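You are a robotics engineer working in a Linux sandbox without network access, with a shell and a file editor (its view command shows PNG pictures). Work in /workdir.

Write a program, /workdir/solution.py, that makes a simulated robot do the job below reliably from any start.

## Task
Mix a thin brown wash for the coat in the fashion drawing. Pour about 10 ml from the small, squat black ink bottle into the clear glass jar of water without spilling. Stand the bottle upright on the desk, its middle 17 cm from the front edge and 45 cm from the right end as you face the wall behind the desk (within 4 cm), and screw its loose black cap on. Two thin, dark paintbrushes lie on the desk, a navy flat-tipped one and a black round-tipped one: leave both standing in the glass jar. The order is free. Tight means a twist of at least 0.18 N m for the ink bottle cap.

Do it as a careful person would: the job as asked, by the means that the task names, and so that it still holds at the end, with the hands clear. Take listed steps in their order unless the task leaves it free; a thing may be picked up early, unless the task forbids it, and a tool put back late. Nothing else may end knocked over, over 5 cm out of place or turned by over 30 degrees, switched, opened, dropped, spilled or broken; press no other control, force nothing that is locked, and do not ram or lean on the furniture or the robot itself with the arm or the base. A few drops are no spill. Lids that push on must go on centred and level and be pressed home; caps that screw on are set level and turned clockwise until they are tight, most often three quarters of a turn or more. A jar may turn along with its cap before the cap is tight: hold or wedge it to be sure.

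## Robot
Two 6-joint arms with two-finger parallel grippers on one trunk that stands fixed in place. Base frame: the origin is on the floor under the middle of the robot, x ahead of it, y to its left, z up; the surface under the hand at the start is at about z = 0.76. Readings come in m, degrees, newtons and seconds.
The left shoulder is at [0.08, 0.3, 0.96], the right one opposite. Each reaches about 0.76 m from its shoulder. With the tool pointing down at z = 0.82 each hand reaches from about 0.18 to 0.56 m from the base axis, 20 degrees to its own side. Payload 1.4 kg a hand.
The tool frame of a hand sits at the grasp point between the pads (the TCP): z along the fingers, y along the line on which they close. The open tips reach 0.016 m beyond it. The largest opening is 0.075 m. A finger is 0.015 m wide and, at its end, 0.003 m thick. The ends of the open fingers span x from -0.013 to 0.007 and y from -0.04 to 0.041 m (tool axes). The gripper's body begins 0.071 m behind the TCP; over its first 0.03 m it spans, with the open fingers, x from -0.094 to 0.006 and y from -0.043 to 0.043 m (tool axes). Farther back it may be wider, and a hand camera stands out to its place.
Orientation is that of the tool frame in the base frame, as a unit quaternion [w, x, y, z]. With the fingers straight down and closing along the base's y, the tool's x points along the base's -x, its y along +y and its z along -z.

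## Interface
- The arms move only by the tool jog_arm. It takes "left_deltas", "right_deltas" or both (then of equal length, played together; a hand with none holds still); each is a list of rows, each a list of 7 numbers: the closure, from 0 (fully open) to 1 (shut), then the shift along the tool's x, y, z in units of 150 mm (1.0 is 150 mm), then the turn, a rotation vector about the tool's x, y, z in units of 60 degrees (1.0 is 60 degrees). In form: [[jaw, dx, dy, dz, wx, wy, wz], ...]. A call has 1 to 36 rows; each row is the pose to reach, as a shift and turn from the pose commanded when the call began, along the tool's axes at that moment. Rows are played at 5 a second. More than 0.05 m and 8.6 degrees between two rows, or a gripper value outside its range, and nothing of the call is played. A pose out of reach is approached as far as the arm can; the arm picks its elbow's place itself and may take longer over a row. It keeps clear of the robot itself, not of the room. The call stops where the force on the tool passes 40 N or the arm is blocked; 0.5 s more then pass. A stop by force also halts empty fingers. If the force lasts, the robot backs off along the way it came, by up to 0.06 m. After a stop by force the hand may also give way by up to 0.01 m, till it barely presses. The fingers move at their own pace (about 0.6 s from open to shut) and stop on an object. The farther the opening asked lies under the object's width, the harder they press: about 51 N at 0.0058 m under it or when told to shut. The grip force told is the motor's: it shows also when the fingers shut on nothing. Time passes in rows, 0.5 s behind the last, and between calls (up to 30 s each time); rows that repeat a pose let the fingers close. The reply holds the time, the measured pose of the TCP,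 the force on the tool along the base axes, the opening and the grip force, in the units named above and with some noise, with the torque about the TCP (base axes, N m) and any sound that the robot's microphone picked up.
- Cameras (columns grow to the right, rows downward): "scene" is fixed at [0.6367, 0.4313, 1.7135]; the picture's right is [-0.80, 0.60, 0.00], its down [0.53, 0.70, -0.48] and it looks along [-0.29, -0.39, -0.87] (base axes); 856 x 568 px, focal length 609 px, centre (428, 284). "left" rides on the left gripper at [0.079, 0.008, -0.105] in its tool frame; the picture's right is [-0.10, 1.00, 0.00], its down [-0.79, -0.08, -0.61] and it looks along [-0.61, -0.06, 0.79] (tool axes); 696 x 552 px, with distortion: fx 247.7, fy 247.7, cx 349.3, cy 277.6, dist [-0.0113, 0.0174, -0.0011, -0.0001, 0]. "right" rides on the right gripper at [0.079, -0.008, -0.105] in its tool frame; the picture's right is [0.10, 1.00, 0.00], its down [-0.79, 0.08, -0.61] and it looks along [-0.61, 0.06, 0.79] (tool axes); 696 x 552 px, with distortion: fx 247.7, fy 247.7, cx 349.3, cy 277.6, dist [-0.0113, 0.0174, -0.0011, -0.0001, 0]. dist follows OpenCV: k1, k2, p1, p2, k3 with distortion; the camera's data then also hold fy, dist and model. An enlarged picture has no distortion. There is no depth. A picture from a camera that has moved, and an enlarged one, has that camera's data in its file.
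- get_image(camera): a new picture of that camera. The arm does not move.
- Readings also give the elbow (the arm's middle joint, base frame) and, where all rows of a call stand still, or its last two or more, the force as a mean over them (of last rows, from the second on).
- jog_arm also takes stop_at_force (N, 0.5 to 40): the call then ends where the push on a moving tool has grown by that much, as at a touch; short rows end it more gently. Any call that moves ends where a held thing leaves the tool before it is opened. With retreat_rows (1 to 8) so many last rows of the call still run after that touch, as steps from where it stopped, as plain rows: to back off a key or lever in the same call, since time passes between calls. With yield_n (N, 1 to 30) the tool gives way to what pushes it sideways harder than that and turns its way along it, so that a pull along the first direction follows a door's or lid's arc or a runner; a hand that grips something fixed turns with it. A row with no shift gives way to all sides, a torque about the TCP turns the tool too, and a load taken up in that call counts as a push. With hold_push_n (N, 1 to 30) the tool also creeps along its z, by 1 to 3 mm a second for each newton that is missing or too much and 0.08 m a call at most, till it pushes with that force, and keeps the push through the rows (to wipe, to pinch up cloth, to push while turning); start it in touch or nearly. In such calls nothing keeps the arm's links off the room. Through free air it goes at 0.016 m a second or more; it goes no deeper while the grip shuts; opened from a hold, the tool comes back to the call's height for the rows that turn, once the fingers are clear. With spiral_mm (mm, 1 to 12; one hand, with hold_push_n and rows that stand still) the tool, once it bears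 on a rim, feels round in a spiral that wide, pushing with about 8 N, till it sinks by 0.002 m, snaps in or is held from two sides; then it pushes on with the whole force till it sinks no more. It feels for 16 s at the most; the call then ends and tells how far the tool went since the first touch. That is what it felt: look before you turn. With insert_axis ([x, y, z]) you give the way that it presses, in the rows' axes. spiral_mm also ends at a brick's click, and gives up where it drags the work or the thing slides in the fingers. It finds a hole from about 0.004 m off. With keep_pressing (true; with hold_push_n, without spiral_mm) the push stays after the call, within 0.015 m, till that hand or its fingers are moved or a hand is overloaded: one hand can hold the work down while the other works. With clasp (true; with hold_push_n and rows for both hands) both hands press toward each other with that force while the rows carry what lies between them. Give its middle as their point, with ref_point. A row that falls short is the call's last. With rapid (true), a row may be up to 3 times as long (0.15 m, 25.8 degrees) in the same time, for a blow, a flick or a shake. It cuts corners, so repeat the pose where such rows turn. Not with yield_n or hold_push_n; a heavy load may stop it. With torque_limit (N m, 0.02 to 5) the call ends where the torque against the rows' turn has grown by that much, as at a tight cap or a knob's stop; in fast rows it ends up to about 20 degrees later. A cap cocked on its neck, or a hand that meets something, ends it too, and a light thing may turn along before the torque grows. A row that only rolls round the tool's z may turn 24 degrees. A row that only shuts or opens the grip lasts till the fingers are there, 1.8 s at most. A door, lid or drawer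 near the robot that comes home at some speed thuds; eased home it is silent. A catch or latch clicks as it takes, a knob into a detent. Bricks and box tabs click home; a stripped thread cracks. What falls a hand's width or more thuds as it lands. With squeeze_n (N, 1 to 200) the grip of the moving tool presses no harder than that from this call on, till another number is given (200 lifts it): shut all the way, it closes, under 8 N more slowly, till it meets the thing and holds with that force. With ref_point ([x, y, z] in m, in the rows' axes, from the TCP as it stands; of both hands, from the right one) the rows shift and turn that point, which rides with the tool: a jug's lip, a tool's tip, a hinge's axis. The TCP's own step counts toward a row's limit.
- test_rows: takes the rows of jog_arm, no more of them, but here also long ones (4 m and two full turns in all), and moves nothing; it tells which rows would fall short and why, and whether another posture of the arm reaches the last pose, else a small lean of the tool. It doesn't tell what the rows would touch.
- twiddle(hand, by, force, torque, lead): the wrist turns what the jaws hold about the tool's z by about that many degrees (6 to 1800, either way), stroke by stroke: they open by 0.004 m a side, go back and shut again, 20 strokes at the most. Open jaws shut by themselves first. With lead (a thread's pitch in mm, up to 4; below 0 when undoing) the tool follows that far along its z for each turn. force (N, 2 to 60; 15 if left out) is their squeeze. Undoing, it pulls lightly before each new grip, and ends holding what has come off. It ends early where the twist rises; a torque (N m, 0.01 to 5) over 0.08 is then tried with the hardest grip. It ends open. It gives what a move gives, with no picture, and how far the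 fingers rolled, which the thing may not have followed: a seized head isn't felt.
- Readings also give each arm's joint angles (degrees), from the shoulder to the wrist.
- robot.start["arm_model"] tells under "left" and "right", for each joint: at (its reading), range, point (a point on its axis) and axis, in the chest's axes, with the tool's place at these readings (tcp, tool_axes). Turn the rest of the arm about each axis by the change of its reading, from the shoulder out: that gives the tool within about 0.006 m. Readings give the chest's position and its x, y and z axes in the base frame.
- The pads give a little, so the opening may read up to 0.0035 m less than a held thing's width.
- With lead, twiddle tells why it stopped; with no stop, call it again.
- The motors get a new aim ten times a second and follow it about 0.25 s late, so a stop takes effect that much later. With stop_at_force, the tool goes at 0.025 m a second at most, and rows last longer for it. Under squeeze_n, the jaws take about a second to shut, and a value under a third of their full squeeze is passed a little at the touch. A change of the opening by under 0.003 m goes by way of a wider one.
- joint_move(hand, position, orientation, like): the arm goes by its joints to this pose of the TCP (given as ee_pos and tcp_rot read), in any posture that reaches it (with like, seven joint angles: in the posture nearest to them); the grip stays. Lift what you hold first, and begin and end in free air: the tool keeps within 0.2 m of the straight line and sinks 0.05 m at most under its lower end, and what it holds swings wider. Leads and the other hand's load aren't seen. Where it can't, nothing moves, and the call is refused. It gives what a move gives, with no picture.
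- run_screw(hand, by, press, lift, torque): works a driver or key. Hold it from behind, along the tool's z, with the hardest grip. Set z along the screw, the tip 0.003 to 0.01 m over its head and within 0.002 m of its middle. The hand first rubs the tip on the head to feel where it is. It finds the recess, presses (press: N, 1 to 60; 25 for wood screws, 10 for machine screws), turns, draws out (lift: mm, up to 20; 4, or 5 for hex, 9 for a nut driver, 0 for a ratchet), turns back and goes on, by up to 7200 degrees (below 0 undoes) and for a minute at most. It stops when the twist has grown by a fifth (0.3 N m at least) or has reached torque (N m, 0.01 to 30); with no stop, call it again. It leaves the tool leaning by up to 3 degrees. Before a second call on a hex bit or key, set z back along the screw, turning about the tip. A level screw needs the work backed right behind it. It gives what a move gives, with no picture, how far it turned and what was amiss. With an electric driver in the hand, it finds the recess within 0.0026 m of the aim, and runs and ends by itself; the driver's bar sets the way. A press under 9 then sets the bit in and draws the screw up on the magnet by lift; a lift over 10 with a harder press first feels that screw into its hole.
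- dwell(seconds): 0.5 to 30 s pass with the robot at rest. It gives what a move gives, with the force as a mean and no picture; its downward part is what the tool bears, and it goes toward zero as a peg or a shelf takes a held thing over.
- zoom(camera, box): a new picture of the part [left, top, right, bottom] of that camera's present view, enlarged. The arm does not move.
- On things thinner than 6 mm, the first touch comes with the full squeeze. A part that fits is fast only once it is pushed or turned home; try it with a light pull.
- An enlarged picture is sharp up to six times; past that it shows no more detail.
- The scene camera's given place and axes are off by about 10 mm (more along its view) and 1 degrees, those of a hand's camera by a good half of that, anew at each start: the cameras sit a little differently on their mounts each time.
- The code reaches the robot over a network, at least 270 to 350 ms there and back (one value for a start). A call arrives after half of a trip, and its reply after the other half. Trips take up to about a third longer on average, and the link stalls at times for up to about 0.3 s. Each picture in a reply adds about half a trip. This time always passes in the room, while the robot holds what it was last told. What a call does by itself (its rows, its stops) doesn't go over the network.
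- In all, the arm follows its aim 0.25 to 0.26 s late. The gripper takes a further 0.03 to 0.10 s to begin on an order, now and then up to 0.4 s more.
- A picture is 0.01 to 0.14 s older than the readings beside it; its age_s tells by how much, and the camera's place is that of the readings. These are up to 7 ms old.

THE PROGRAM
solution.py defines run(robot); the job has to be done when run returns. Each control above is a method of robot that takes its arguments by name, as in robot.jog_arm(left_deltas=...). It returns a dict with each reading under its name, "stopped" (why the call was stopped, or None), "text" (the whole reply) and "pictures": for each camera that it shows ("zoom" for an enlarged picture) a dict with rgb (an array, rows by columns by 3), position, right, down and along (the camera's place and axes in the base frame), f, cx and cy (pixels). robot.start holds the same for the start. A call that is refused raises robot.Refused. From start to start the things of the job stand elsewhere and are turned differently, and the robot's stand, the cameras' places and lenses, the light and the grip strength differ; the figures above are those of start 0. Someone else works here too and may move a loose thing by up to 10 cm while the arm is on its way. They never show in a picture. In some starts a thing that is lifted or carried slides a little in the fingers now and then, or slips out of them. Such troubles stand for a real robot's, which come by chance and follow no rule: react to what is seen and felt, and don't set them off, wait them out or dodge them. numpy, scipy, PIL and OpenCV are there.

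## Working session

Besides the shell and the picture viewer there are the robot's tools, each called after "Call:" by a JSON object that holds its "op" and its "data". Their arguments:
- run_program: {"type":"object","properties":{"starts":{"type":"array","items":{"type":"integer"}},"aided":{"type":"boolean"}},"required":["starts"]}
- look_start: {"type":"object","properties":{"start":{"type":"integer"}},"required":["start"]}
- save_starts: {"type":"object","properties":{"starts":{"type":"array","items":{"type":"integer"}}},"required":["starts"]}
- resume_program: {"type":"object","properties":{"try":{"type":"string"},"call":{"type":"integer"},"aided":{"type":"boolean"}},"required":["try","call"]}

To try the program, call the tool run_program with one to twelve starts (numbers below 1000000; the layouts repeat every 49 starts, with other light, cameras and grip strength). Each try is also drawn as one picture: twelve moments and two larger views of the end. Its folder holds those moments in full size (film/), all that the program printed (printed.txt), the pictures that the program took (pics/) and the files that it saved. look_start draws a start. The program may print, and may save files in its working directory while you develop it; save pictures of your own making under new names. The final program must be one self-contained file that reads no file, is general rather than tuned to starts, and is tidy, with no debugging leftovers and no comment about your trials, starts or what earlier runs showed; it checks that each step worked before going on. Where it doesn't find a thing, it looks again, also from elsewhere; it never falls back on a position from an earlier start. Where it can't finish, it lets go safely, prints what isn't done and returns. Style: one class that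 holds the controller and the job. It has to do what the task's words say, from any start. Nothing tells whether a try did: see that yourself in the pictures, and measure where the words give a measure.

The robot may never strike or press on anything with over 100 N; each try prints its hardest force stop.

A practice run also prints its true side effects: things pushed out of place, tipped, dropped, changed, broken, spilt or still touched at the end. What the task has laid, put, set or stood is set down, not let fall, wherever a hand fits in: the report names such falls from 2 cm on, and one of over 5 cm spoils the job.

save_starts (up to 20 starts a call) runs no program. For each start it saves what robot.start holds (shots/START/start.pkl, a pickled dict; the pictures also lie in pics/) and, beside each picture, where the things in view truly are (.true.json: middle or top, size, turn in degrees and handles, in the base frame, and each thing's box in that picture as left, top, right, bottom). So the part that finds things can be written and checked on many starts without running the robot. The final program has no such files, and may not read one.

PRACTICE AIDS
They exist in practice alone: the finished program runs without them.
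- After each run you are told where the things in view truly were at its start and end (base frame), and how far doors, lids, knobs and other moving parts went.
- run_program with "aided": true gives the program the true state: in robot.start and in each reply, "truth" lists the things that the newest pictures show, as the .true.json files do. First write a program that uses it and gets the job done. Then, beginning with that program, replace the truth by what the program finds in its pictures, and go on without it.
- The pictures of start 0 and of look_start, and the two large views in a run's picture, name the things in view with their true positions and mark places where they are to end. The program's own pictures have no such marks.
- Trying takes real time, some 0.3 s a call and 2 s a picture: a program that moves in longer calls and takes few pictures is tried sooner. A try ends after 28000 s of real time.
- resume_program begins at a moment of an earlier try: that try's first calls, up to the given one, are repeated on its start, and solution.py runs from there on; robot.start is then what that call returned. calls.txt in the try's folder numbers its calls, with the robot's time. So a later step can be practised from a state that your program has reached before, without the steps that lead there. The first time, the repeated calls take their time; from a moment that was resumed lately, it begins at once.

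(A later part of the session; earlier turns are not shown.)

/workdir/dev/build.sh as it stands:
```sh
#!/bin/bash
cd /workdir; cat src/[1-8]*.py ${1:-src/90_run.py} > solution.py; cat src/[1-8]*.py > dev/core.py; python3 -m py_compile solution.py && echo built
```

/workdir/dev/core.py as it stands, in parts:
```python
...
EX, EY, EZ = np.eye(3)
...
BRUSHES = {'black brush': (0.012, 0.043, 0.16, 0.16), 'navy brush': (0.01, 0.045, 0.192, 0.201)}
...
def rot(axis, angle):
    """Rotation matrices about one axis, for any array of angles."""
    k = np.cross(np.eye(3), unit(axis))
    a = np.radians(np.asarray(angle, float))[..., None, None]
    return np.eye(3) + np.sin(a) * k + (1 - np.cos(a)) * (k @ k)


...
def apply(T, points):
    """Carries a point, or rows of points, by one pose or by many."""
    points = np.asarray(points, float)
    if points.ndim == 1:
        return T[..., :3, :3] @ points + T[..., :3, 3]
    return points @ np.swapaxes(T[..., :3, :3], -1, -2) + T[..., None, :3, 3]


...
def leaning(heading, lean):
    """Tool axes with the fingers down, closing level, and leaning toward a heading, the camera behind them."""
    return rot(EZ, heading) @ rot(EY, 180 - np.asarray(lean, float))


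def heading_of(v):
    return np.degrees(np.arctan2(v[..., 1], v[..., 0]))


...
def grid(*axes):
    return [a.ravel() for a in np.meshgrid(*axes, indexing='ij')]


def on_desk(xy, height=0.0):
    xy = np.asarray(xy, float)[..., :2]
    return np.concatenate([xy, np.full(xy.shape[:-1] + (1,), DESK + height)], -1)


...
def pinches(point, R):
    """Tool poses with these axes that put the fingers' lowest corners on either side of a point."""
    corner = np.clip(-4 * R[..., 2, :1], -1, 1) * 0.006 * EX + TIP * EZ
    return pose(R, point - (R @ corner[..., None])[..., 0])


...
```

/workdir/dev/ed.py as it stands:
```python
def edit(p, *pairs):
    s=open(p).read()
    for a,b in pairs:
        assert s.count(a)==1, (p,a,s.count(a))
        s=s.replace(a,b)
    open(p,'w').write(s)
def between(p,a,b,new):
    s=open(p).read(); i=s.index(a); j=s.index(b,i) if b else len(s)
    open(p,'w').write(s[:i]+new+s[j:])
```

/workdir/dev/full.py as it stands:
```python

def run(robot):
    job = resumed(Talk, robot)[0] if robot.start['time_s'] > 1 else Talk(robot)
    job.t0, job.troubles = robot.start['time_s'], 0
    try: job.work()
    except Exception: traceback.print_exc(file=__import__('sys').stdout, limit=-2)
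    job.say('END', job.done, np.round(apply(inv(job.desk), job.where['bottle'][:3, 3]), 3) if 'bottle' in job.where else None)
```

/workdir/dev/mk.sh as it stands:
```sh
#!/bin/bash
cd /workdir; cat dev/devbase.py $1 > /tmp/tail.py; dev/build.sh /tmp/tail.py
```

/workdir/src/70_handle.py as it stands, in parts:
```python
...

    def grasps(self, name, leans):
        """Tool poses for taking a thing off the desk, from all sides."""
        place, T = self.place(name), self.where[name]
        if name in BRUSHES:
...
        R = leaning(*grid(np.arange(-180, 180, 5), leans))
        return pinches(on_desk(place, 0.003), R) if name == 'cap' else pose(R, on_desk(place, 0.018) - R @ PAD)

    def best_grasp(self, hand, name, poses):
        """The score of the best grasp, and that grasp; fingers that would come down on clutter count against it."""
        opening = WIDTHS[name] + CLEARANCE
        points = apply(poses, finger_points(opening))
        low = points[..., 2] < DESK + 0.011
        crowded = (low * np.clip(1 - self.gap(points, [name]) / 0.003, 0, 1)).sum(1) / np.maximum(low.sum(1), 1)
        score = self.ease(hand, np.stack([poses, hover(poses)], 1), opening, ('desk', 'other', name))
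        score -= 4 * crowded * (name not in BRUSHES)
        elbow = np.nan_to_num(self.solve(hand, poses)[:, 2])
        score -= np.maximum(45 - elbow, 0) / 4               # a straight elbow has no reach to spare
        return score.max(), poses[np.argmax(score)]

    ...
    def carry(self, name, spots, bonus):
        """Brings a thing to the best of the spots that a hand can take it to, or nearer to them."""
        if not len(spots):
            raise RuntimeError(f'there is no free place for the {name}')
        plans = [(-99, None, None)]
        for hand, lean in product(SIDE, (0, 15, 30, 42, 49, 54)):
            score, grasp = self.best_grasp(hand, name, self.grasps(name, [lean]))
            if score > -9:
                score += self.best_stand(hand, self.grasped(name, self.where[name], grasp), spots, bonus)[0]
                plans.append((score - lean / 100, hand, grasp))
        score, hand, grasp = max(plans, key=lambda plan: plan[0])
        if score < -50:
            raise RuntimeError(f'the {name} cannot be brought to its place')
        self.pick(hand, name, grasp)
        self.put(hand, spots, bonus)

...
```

```bash
cd /workdir && python3 - <<'EOF'
import sys; sys.path.insert(0,'dev')
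from ed import *
edit('src/70_handle.py',
('''            back, lean, along = grid((0, 180), leans, np.linspace(0.05, BRUSHES[name][2] - 0.014, 7))
            return pinches(on_desk(apply(T, along[:, None] * EZ), 0.002), leaning(heading_of(T[:3, 2]) + back, lean))
''','''            back, lean, roll, along = grid((0, 180), leans, rolls, np.linspace(0.05, BRUSHES[name][2] - 0.014, 7))
            R = rot(T[:3, 2], roll) @ leaning(heading_of(T[:3, 2]) + back, lean)
            return pinches(on_desk(apply(T, along[:, None] * EZ), 0.002), R)
'''),
('''    def grasps(self, name, leans):
        """Tool poses for taking a thing off the desk, from all sides."""''','''    def grasps(self, name, leans, rolls=(0,)):
        """Tool poses for taking a thing off the desk, from all sides; for a brush also rolled about it."""'''),
("        score -= 4 * crowded * (name not in BRUSHES)\n", "        score -= 6 * np.abs(poses[:, 2, 1]) if name in BRUSHES else 4 * crowded\n"),
("self.best_grasp(hand, name, self.grasps(name, [lean]))\n            if score > -9:\n                score += self.best_stand", "self.best_grasp(hand, name, self.grasps(name, [lean], (0, -5, 5)))\n            if score > -9:\n                score += self.best_stand"))
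EOF
dev/build.sh; cd dev; export OMP_NUM_THREADS=1; (for s in 4 7; do SEED=$s TB=1 python3 mock.py 43 25; done > /tmp/m0.txt 2>&1) & (for s in 10 11 12 13; do SEED=$s TB=1 python3 mock.py 43; done > /tmp/m1.txt 2>&1); wait; cat /tmp/m0.txt /tmp/m1.txt | grep -v "The job is done" | cut -c1-220; cat /workdir/src/42_things.py
```

```text
built
43 8 bottle:l8 noobs nodragr cap:l40 cap:l0 brace1.4l black :l10 navy b:l5 navy b:l0 calls 160 T 461 cpu 24 [ 3. 20.]
25 8 bottle:r0 noobs cap:l43 brace1.5r black :l0 noobs navy b:l0 navy b:l0 noobs calls 136 T 394 cpu 21 [16.  1.]
43 8 bottle:l8 noobs nodragr cap:l40 cap:l0 brace1.3l black :l10 navy b:l5 navy b:l10 calls 158 T 469 cpu 25 [ 2. 21.]
25 8 bottle:r8 cap:l43 brace1.5r black :l0 navy b:r0 navy b:r0 calls 144 T 429 cpu 25 [19.  1.]
43 8 bottle:l8 nodragr cap:l40 cap:l0 brace1.4l black :l10 navy b:l5 navy b:l10 calls 162 T 470 cpu 24 [ 3. 20.]
43 8 bottle:l8 nodragr cap:l40 cap:l0 brace1.4l black :l10 navy b:l5 navy b:l10 calls 160 T 473 cpu 24 [ 3. 21.]
43 8 bottle:l8 nodragr cap:l40 cap:l0 brace1.4l black :l10 navy b:l5 navy b:l10 calls 162 T 473 cpu 23 [ 3. 20.]
43 8 bottle:l8 noobs nodragr cap:l40 cap:l0 brace1.4l black :l10 navy b:l0 navy b:l10 calls 168 T 489 cpu 26 [ 1. 24.]


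def pixel_size(view, points):
    return np.linalg.norm(points - view.T[:3, 3], axis=-1) / view.f


def shown(view, points, posts=()):
    """Whether a view shows points: within the picture, not behind an arm and not behind one of the posts."""
    seen = sample(view.clear, project(view, points)) > 0.99
    for centre, radius, top in posts:
        ray = view.T[:3, 3] - points
        share = ((centre - points)[..., :2] * ray[..., :2]).sum(-1) / (ray[..., :2] ** 2).sum(-1)
        share = np.clip(share, 0, np.maximum((top - points[..., 2]) / np.maximum(ray[..., 2], 1e-3), 0))
        seen &= np.linalg.norm((points + share[..., None] * ray - centre)[..., :2], axis=-1) > radius
    return seen


def from_above(views, plan, height, names, posts=()):
    """The views' images on a level plane, averaged by their sharpness there, and where any view shows it."""
    points = plan.points + height * EZ
    total, count = np.zeros((len(names),) + points.shape[:2], np.float32), np.zeros(points.shape[:2], np.float32)
    for view in views:
        inside = np.argwhere(sample(view.clear, project(view, points[::8, ::8])) > 0)
        if not len(inside):
            continue
        part = tuple(slice(max(8 * a - 8, 0), 8 * b + 9) for a, b in zip(inside.min(0), inside.max(0)))
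        p = points[part]
        steep = unit(view.T[:3, 3] - p)[..., 2]
        weight = shown(view, p, posts) * (steep > 0.3) * steep ** 2 / (footprint(view, p) * 1000 + 0.7) ** 2
        uv = project(view, p)
        count[part] += weight
        for image, name in zip(total, names):
            image[part] += weight * sample(getattr(view, name), uv)
    return *(total / np.maximum(count, 1e-6)), count > 0.01


def ring_mean(image, known, plan, inner, outer):
    """Means over a ring around each cell; zero where too little of the ring is known."""
    steps = np.arange(-int(outer / plan.step), int(outer / plan.step) + 1) * plan.step
    radius = np.hypot(steps[:, None], steps)
    kernel = ((radius >= inner) & (radius <= outer)).astype(np.float32)
    total, count = (cv2.filter2D(a.astype(np.float32), -1, kernel / kernel.sum(), borderType=cv2.BORDER_CONSTANT)
                    for a in (image * known, known))
    return total / np.maximum(count, 0.75)


def peaks(score, plan, least, count=4):
    tops = np.argwhere((score == ndimage.maximum_filter(score, int(0.04 / plan.step))) & (score > least) & plan.allowed)
    return [plan.points[i, j] for i, j in sorted(tops, key=lambda cell: -score[tuple(cell)])[:count]]


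def rod(begin, end, radius=BRUSH_RADIUS):
    return np.array([(0, begin), (radius, begin), (radius, end), (0, end)])


def outline(view, T, profile):
    """Points on the outline of a turned shape at T, and the directions that lead out of it across the view."""
    eye = apply(inv(T), view.T[:3, 3])
    out = unit(np.diff(profile, axis=0)[:, ::-1] * (1, -1))
    around = rot(EZ, np.arange(0, 360, 6.0))[:, :, 0]
    facing = out[:, :1] * (around @ eye - profile[:-1, :1]) + out[:, 1:] * (eye[2] - profile[:-1, 1:]) > 0
    convex = out[:-1, 0] * out[1:, 1] - out[:-1, 1] * out[1:, 0] > 0
    i, j = np.nonzero((facing[:-1] != facing[1:]) & convex[:, None])
    parts = [(profile[i + 1], out[i] + out[i + 1], around[j], np.cross(EZ, around[j]))]
    for a, b, n in zip(profile, profile[1:], out):
        cosine = (n @ a - n[1] * eye[2]) / (n[0] * np.hypot(*eye[:2]) + 1e-12)
        for side in (-1, 1) if abs(cosine) < 1 else ():
            way = rot(EZ, heading_of(eye) + side * np.degrees(np.arccos(cosine)))[:, 0]
            places = np.linspace(a, b, 3 + int(np.linalg.norm(b - a) / 0.0013))[1:-1]
            parts.append((places, *(np.tile(v, (len(places), 1)) for v in (n, way, (b - a)[0] * way + (b - a)[1] * EZ))))
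    place, normal, way, tangent = (np.concatenate(column) for column in zip(*parts))
    points = place[:, :1] * way + place[:, 1:] * EZ
    across = unit(np.cross(points - eye, tangent))
    across *= np.sign((across * (normal[:, :1] * way + normal[:, 1:] * EZ)).sum(1))[:, None]
    sight = (points + 0.001 * across)[:, None] + unit(points - eye)[:, None] * np.linspace(-0.05, 0.05, 41)[:, None]
    free = np.all(np.hypot(sight[..., 0], sight[..., 1]) >= np.interp(sight[..., 2], *profile[1:-1].T[::-1], 0, 0), 1)
    return apply(T, points[free]), across[free] @ T[:3, :3].T


def edges(view, image, points, across, reach, least):
    """How far along the given directions an image falls most steeply; NaN where it falls by less than least."""
    pixel = np.median(pixel_size(view, points))
    step = max(pixel / 2, reach / 30, 0.00012)
    n = int(reach / step) + 1
    uv = project(view, points[:, None] + np.arange(-n - 4, n + 5)[:, None] * step * across[:, None])
    values = sample(image, uv)
    fall = -ndimage.gaussian_filter1d(values, 1.3, order=1)[:, 3:-3]
    k = 1 + np.argmax(fall[:, 1:-1] * (1 - 0.4 * np.linspace(-1, 1, 2 * n + 1) ** 2), axis=1)
    rows = np.arange(len(k))
    a, b, c = (fall[rows, k + d] for d in (-1, 0, 1))
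    offset = (k - n - 1 + np.clip((a - c) / np.minimum(2 * (a - 2 * b + c), -1e-9), -0.5, 0.5)) * step
    visible = sample(view.clear, uv)[rows[:, None], k[:, None] + np.arange(7)].min(1) > 0.99
    return np.where(visible & (values[rows, k] - values[rows, k + 6] > least), offset, np.nan), visible, pixel


def fit_shape(views, T, profile, spread, reach, image='dark', least=0.3):
    """Moves a turned shape onto its outline in the views, by turns and shifts along its own axes whose likely
    sizes are spread (degrees, mm). Gives its pose and the share of the visible outline that was found."""
    spread, moved, found, total = np.maximum(spread, 1e-4), np.zeros(6), 0, 0
    for scale in (1, 0.6, 0.35, 0.2, 0.2):
        rows, found, total = [], 0, 0
        for view in views:
            points, across = outline(view, T, profile)
            if shown(view, points).sum() < 6:
                continue
            offset, visible, pixel = edges(view, getattr(view, image), points, across, max(reach * scale, 0.0012), least)
            good, noise = ~np.isnan(offset), np.hypot(0.25, 500 * pixel)
            local, way = apply(inv(T), points[good]) * 1000, across[good] @ T[:3, :3]
            rows.append(np.c_[np.radians(np.cross(local, way)), way, offset[good] * 1000] / noise)
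            found += (np.abs(offset[good]) < 0.0006 + 0.5 * pixel).sum() / noise
            total += max(visible.sum(), 0.4 * len(points)) / noise
        if sum(map(len, rows)) < 12:
            return T, 0.0
        rows, x = np.concatenate(rows), np.zeros(6)
        for _ in range(8):
            miss = rows[:, 6] - rows[:, :6] @ x
            weight = 0.2 / (1 + (miss / max(1.5 * np.median(np.abs(miss)), 0.7)) ** 2) ** 2
            J = rows[:, :6] * weight[:, None]
            x = np.linalg.solve(J.T @ rows[:, :6] + np.diag(spread ** -2.0), J.T @ rows[:, 6] - moved / spread ** 2)
        T, moved = T @ pose(turned(x[:3]), x[3:] / 1000), moved + x
    return T, found / total


def best_place(fits, needed):
    T, support = max(fits, key=lambda fit: fit[1], default=(None, 0))
    return T[:3, 3] if support > needed else None


def find_bottle(views, plan, profile, posts=()):
    """The foot of the ink bottle: a black dome with desk around it."""
    dark, desk, known = from_above(views, plan, 0.028, ('dark', 'desk'), posts)
    score = np.minimum(ring_mean(dark, known, plan, 0, 0.014), ring_mean(dark, known, plan, 0.014, 0.02))
    score *= 1 - ring_mean(dark, known, plan, 0.028, 0.038)
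    score *= np.minimum(ring_mean(desk, known, plan, 0.032, 0.05) / 0.35, 1)
    return best_place([fit_shape(views, pose(p=place), profile, (0, 0, 0, 10, 10, 0), 0.007)
                       for place in peaks(score, plan, 0.45)], 0.5)


def find_cap(views, plan, posts=()):
    """The pose of the cap, a low black ring, with z toward its opening, in which a pale liner shows."""
    dark, desk, known = from_above(views, plan, 0.007, ('dark', 'desk'), posts)
    score = ring_mean(dark, known, plan, 0.006, 0.0125) * (1 - ring_mean(dark, known, plan, 0.017, 0.023))
    score *= np.minimum(ring_mean(desk, known, plan, 0.018, 0.032) / 0.3, 1)
    foot = best_place([fit_shape(views, pose(p=place), CAP, (0, 0, 0, 10, 10, 0), 0.005)
                       for place in peaks(score, plan, 0.42)], 0.45)
    if foot is None:
        return None
    inside = make_plan(foot - 0.012, foot + 0.012, 0.0005)
    bright, radius = from_above(views, inside, 0.008, ('bright',))[0], np.linalg.norm(inside.points - foot, axis=-1)
    open_up = bright[radius < 0.004].mean() - bright[np.abs(radius - 0.0095) < 0.0015].mean() > 0.18
    return pose(p=foot) if open_up else cap_at(foot + CAP_HEIGHT * EZ)


def find_clear_water(views, plan, level, guesses):
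    """Clear water shows as a surface that is greyer than the desk seen through the glass around it."""
    places = list(guesses)
    for height in (0.045, 0.06, 0.075) if level is None else (level - DESK,):
        watery, desk, known = from_above(views, plan, height, ('watery', 'desk'))
        score = ring_mean(watery, known, plan, 0, 0.034) * (1 - ring_mean(watery, known, plan, 0.043, 0.065))
        score *= np.minimum(ring_mean(desk, known, plan, 0.05, 0.08) / 0.35, 1)
        places += [place + height * EZ for place in peaks(score, plan, 0.3, 3)]
    spread = (0, 0, 0, 10, 10, 10 if level is None else 0.5)
    return best_place([fit_shape(views, pose(p=place), SURFACE, spread, 0.012, 'pale', 0.06) for place in places], 0.35)


def find_inky_water(views, plan, level):
    """Inky water shows as a dark body, from its surface down to the desk."""
    score = 1
    for height in (0.01, level - DESK):
        inky, desk, known = from_above(views, plan, height, ('inky', 'desk'))
        score = score * ring_mean(inky, known, plan, 0, WATER_RADIUS)
        score *= np.minimum(ring_mean(desk * (1 - inky), known, plan, 0.045, 0.07) / 0.2, 1)
    body = rod(DESK + 0.004 - level, 0.002, WATER_RADIUS + 0.0005)
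    return best_place([fit_shape(views, pose(p=on_desk(place, level - DESK)), body, (0, 0, 0, 4, 4, 0), 0.005, 'inky')
                       for place in peaks(score, plan, 0.45, 2)], 0.25)


def find_jar(views, plan, level=None, guesses=()):
    """The middle of the surface of the water in the jar."""
    water = None if level is None else find_inky_water(views, plan, level)
    return find_clear_water(views, plan, level, guesses) if water is None else water


def lying(point, direction):
    """The frame of a brush that lies on the desk: z along it, x up."""
    direction = unit(direction * (1, 1, 0))
    return pose(np.c_[EZ, np.cross(direction, EZ), direction], on_desk(point, BRUSH_RADIUS))


def rod_pattern(views, T, along, posts=()):
    """Along a frame's z: the brightness across a thin rod against its background, how much paler its middle is,
    and where these are known."""
    points = apply(T, along[:, None] * EZ)
    offsets = np.array([-7, -6, -3.4, -1.4, -0.7, 0, 0.7, 1.4, 3.4, 6, 7]) / 1000
    total, count = np.zeros((2, len(along), len(offsets))), np.zeros(len(along))
    for view in views:
        across = np.cross(T[:3, 2], unit(points - view.T[:3, 3]))
        strip = points[:, None] + offsets[:, None] * unit(across)[:, None]
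        bright, pale = (sample(image, project(view, strip)) for image in (view.bright, view.pale))
        behind = np.minimum(bright[:, :2].mean(1), bright[:, -2:].mean(1))
        weight = shown(view, strip, posts).all(1) * (behind > 0.5) * np.linalg.norm(across, axis=1)
        weight = weight / (pixel_size(view, points) * 1000 + 0.4) ** 3
        total += weight[:, None] * np.array([bright / np.maximum(behind, 0.5)[:, None], pale])
        count += weight
    bright, pale = total / np.maximum(count, 1e-9)[:, None]
    return bright[:, 2:-2], pale[:, 4:-4].mean(1) - pale[:, [0, -1]].max(1), count > 0.02


def match_brush(views, T, name, reach, posts=()):
    """Slides a brush's pattern along a frame's z. Gives the frame at the bristles' tip and the length that fits."""
    ferrule, handle, end, length = BRUSHES[name]
    along = np.arange(-reach - 0.015, reach + length + 0.015, 0.001)
    across, pale, known = rod_pattern(views, T, along, posts)
    core = ndimage.uniform_filter1d(across[:, 2:-2].mean(1), 3)
    dark = np.clip((0.62 - across[:, 1:-1].min(1)) / 0.12, -1, 1)
    if (known & (dark > 0)).sum() < 50:
        return T, -1.0
    thin = np.clip((across[:, [0, -1]].mean(1) - 0.68) / 0.08, -1, 1)
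    metal = np.minimum((core - np.percentile(core[known & (dark > 0)], 40) - 0.06) / 0.06,
                       np.maximum(pale - 0.25, 0.72 - core) / 0.1)
    signs = (np.minimum(-dark, 0), np.zeros(len(along)), np.clip(metal, -1, 1), np.minimum(dark, thin),
             np.clip((core - 1.2) / 0.15, -1, 1))
    s = np.arange(-0.015, length + 0.0145, 0.001)
    part = np.select([s < -0.002, s < ferrule, s < handle, s < end, s < length], range(5), 0)
    sums = np.array([np.correlate(sign * known, 1.0 * (part == k), 'valid') for k, sign in enumerate(signs)]) / 1000
    gain = ndimage.uniform_filter1d((2, 0, 1.5, 1, 1.5) @ sums, 3)
    k = np.argmax(gain)
    return T @ pose(p=(along[k] + 0.015) * EZ), gain[k] if sums[2, k] > -0.004 else 0.0


def align_brush(views, T, name, reach):
    return fit_shape(views, T, rod(*BRUSHES[name][1:3]), (3, 0, 0, 0, 4, 0), reach, least=0.2)[0]


def find_brushes(views, plan, names, posts=()):
    """The frames of brushes on the desk, by name: thin dark rods with a paler ferrule at the bristles' end."""
    bright, known = from_above(views, plan, BRUSH_RADIUS, ('bright',), posts)
    bright = np.where(known, np.minimum(bright, 1), 0).astype(np.float32)
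    beside = cv2.morphologyEx(bright, cv2.MORPH_CLOSE, cv2.getStructuringElement(cv2.MORPH_ELLIPSE, (11, 11)))
    thin = ((bright < 0.72 * beside) & (beside > 0.65) & known & plan.allowed).astype(np.uint8)
    segments = cv2.HoughLinesP(thin, 1, np.pi / 360, 35, minLineLength=45, maxLineGap=6)
    ends = [plan.points[s[1::2], s[0::2]] for s in ([] if segments is None else segments.reshape(-1, 4))]
    lines, fits = [], {name: [(0.1, None, name)] for name in names}
    for a, b in sorted(ends, key=lambda pair: -np.linalg.norm(pair[0] - pair[1])):
        if len(lines) > 24 or any(np.all(np.abs(apply(inv(T), [a, b])[:, 1:]) < (0.005, 0.16)) for T in lines):
            continue
        half = np.linalg.norm(b - a) / 2
        line = fit_shape(views, lying((a + b) / 2, b - a), rod(-half, half), (4, 0, 0, 0, 4, 0), 0.004, least=0.2)[0]
        lines.append(line)
        for name, way in product(names, (line[:3, 2], -line[:3, 2])):
            T, gain = match_brush(views, lying(line[:3, 3] - 0.1 * way, way), name, 0.1, posts)
            if sample(plan.allowed, cells(plan, apply(T, [(0, 0, 0.02), (0, 0, 0.06)]))).all():
                fits[name].append((gain, T, len(lines)))
    choices = [choice for choice in product(*fits.values()) if len({fit[2] for fit in choice}) == len(choice)]
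    best = max(choices, key=lambda choice: sum(fit[0] for fit in choice))
    return {name: align_brush(views, T, name, 0.002) for name, (_, T, _) in zip(names, best) if T is not None}


def find_standing(views, jar, name):
    """The frame of a brush that stands in the jar, leaning on the rim; it is known by how far its handle reaches."""
    azimuth, skew, tilt = grid(np.arange(0, 360, 3), np.arange(-48, 49, 4), np.arange(4, 36, 1.0))
    R = rot(EZ, azimuth + skew) @ rot(EY, tilt)
    rim = jar + (JAR_MOUTH - BRUSH_RADIUS) * rot(EZ, azimuth)[..., 0] + JAR_HEIGHT * EZ
    tips = rim - R[..., 2] * (JAR_HEIGHT - JAR_FLOOR) / R[:, 2, 2:]
    poses = pose(R, tips)[np.linalg.norm((tips - jar)[:, :2], axis=1) < WATER_RADIUS + 0.002]
    points = apply(poses, (BRUSHES[name][2] - np.linspace(0.005, 0.05, 12))[:, None] * EZ)
    score = np.zeros(points.shape[:2])
    for view in views:
        size = 2 * int(0.006 / pixel_size(view, jar + 0.15 * EZ)) + 3
        disc = cv2.getStructuringElement(cv2.MORPH_ELLIPSE, (size, size))
        beside = cv2.morphologyEx(view.bright, cv2.MORPH_CLOSE, disc)
        thin = cv2.dilate(np.clip(2.5 - 3 * view.bright / beside, 0, 1), np.ones((size // 4,) * 2))
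        sign = (2 * cv2.GaussianBlur(thin, (0, 0), size / 10) - 1) * (view.clear & (beside > 0.45))
        score += sample(sign, project(view, points))
    score = np.minimum(score[:, :6].mean(1), score[:, 6:].mean(1))
    return poses[np.argmax(score)] if score.max() > 1.2 else None
```

```bash
cd /workdir && dev/mk.sh dev/full.py && free -m && df -h /workdir | tail -1
```

```text
built
               total        used        free      shared  buff/cache   available
Mem:            3984         396        3337          13         477        3588
Swap:              0           0           0
/dev/vda        252G  7.7G   74G  10% /
```

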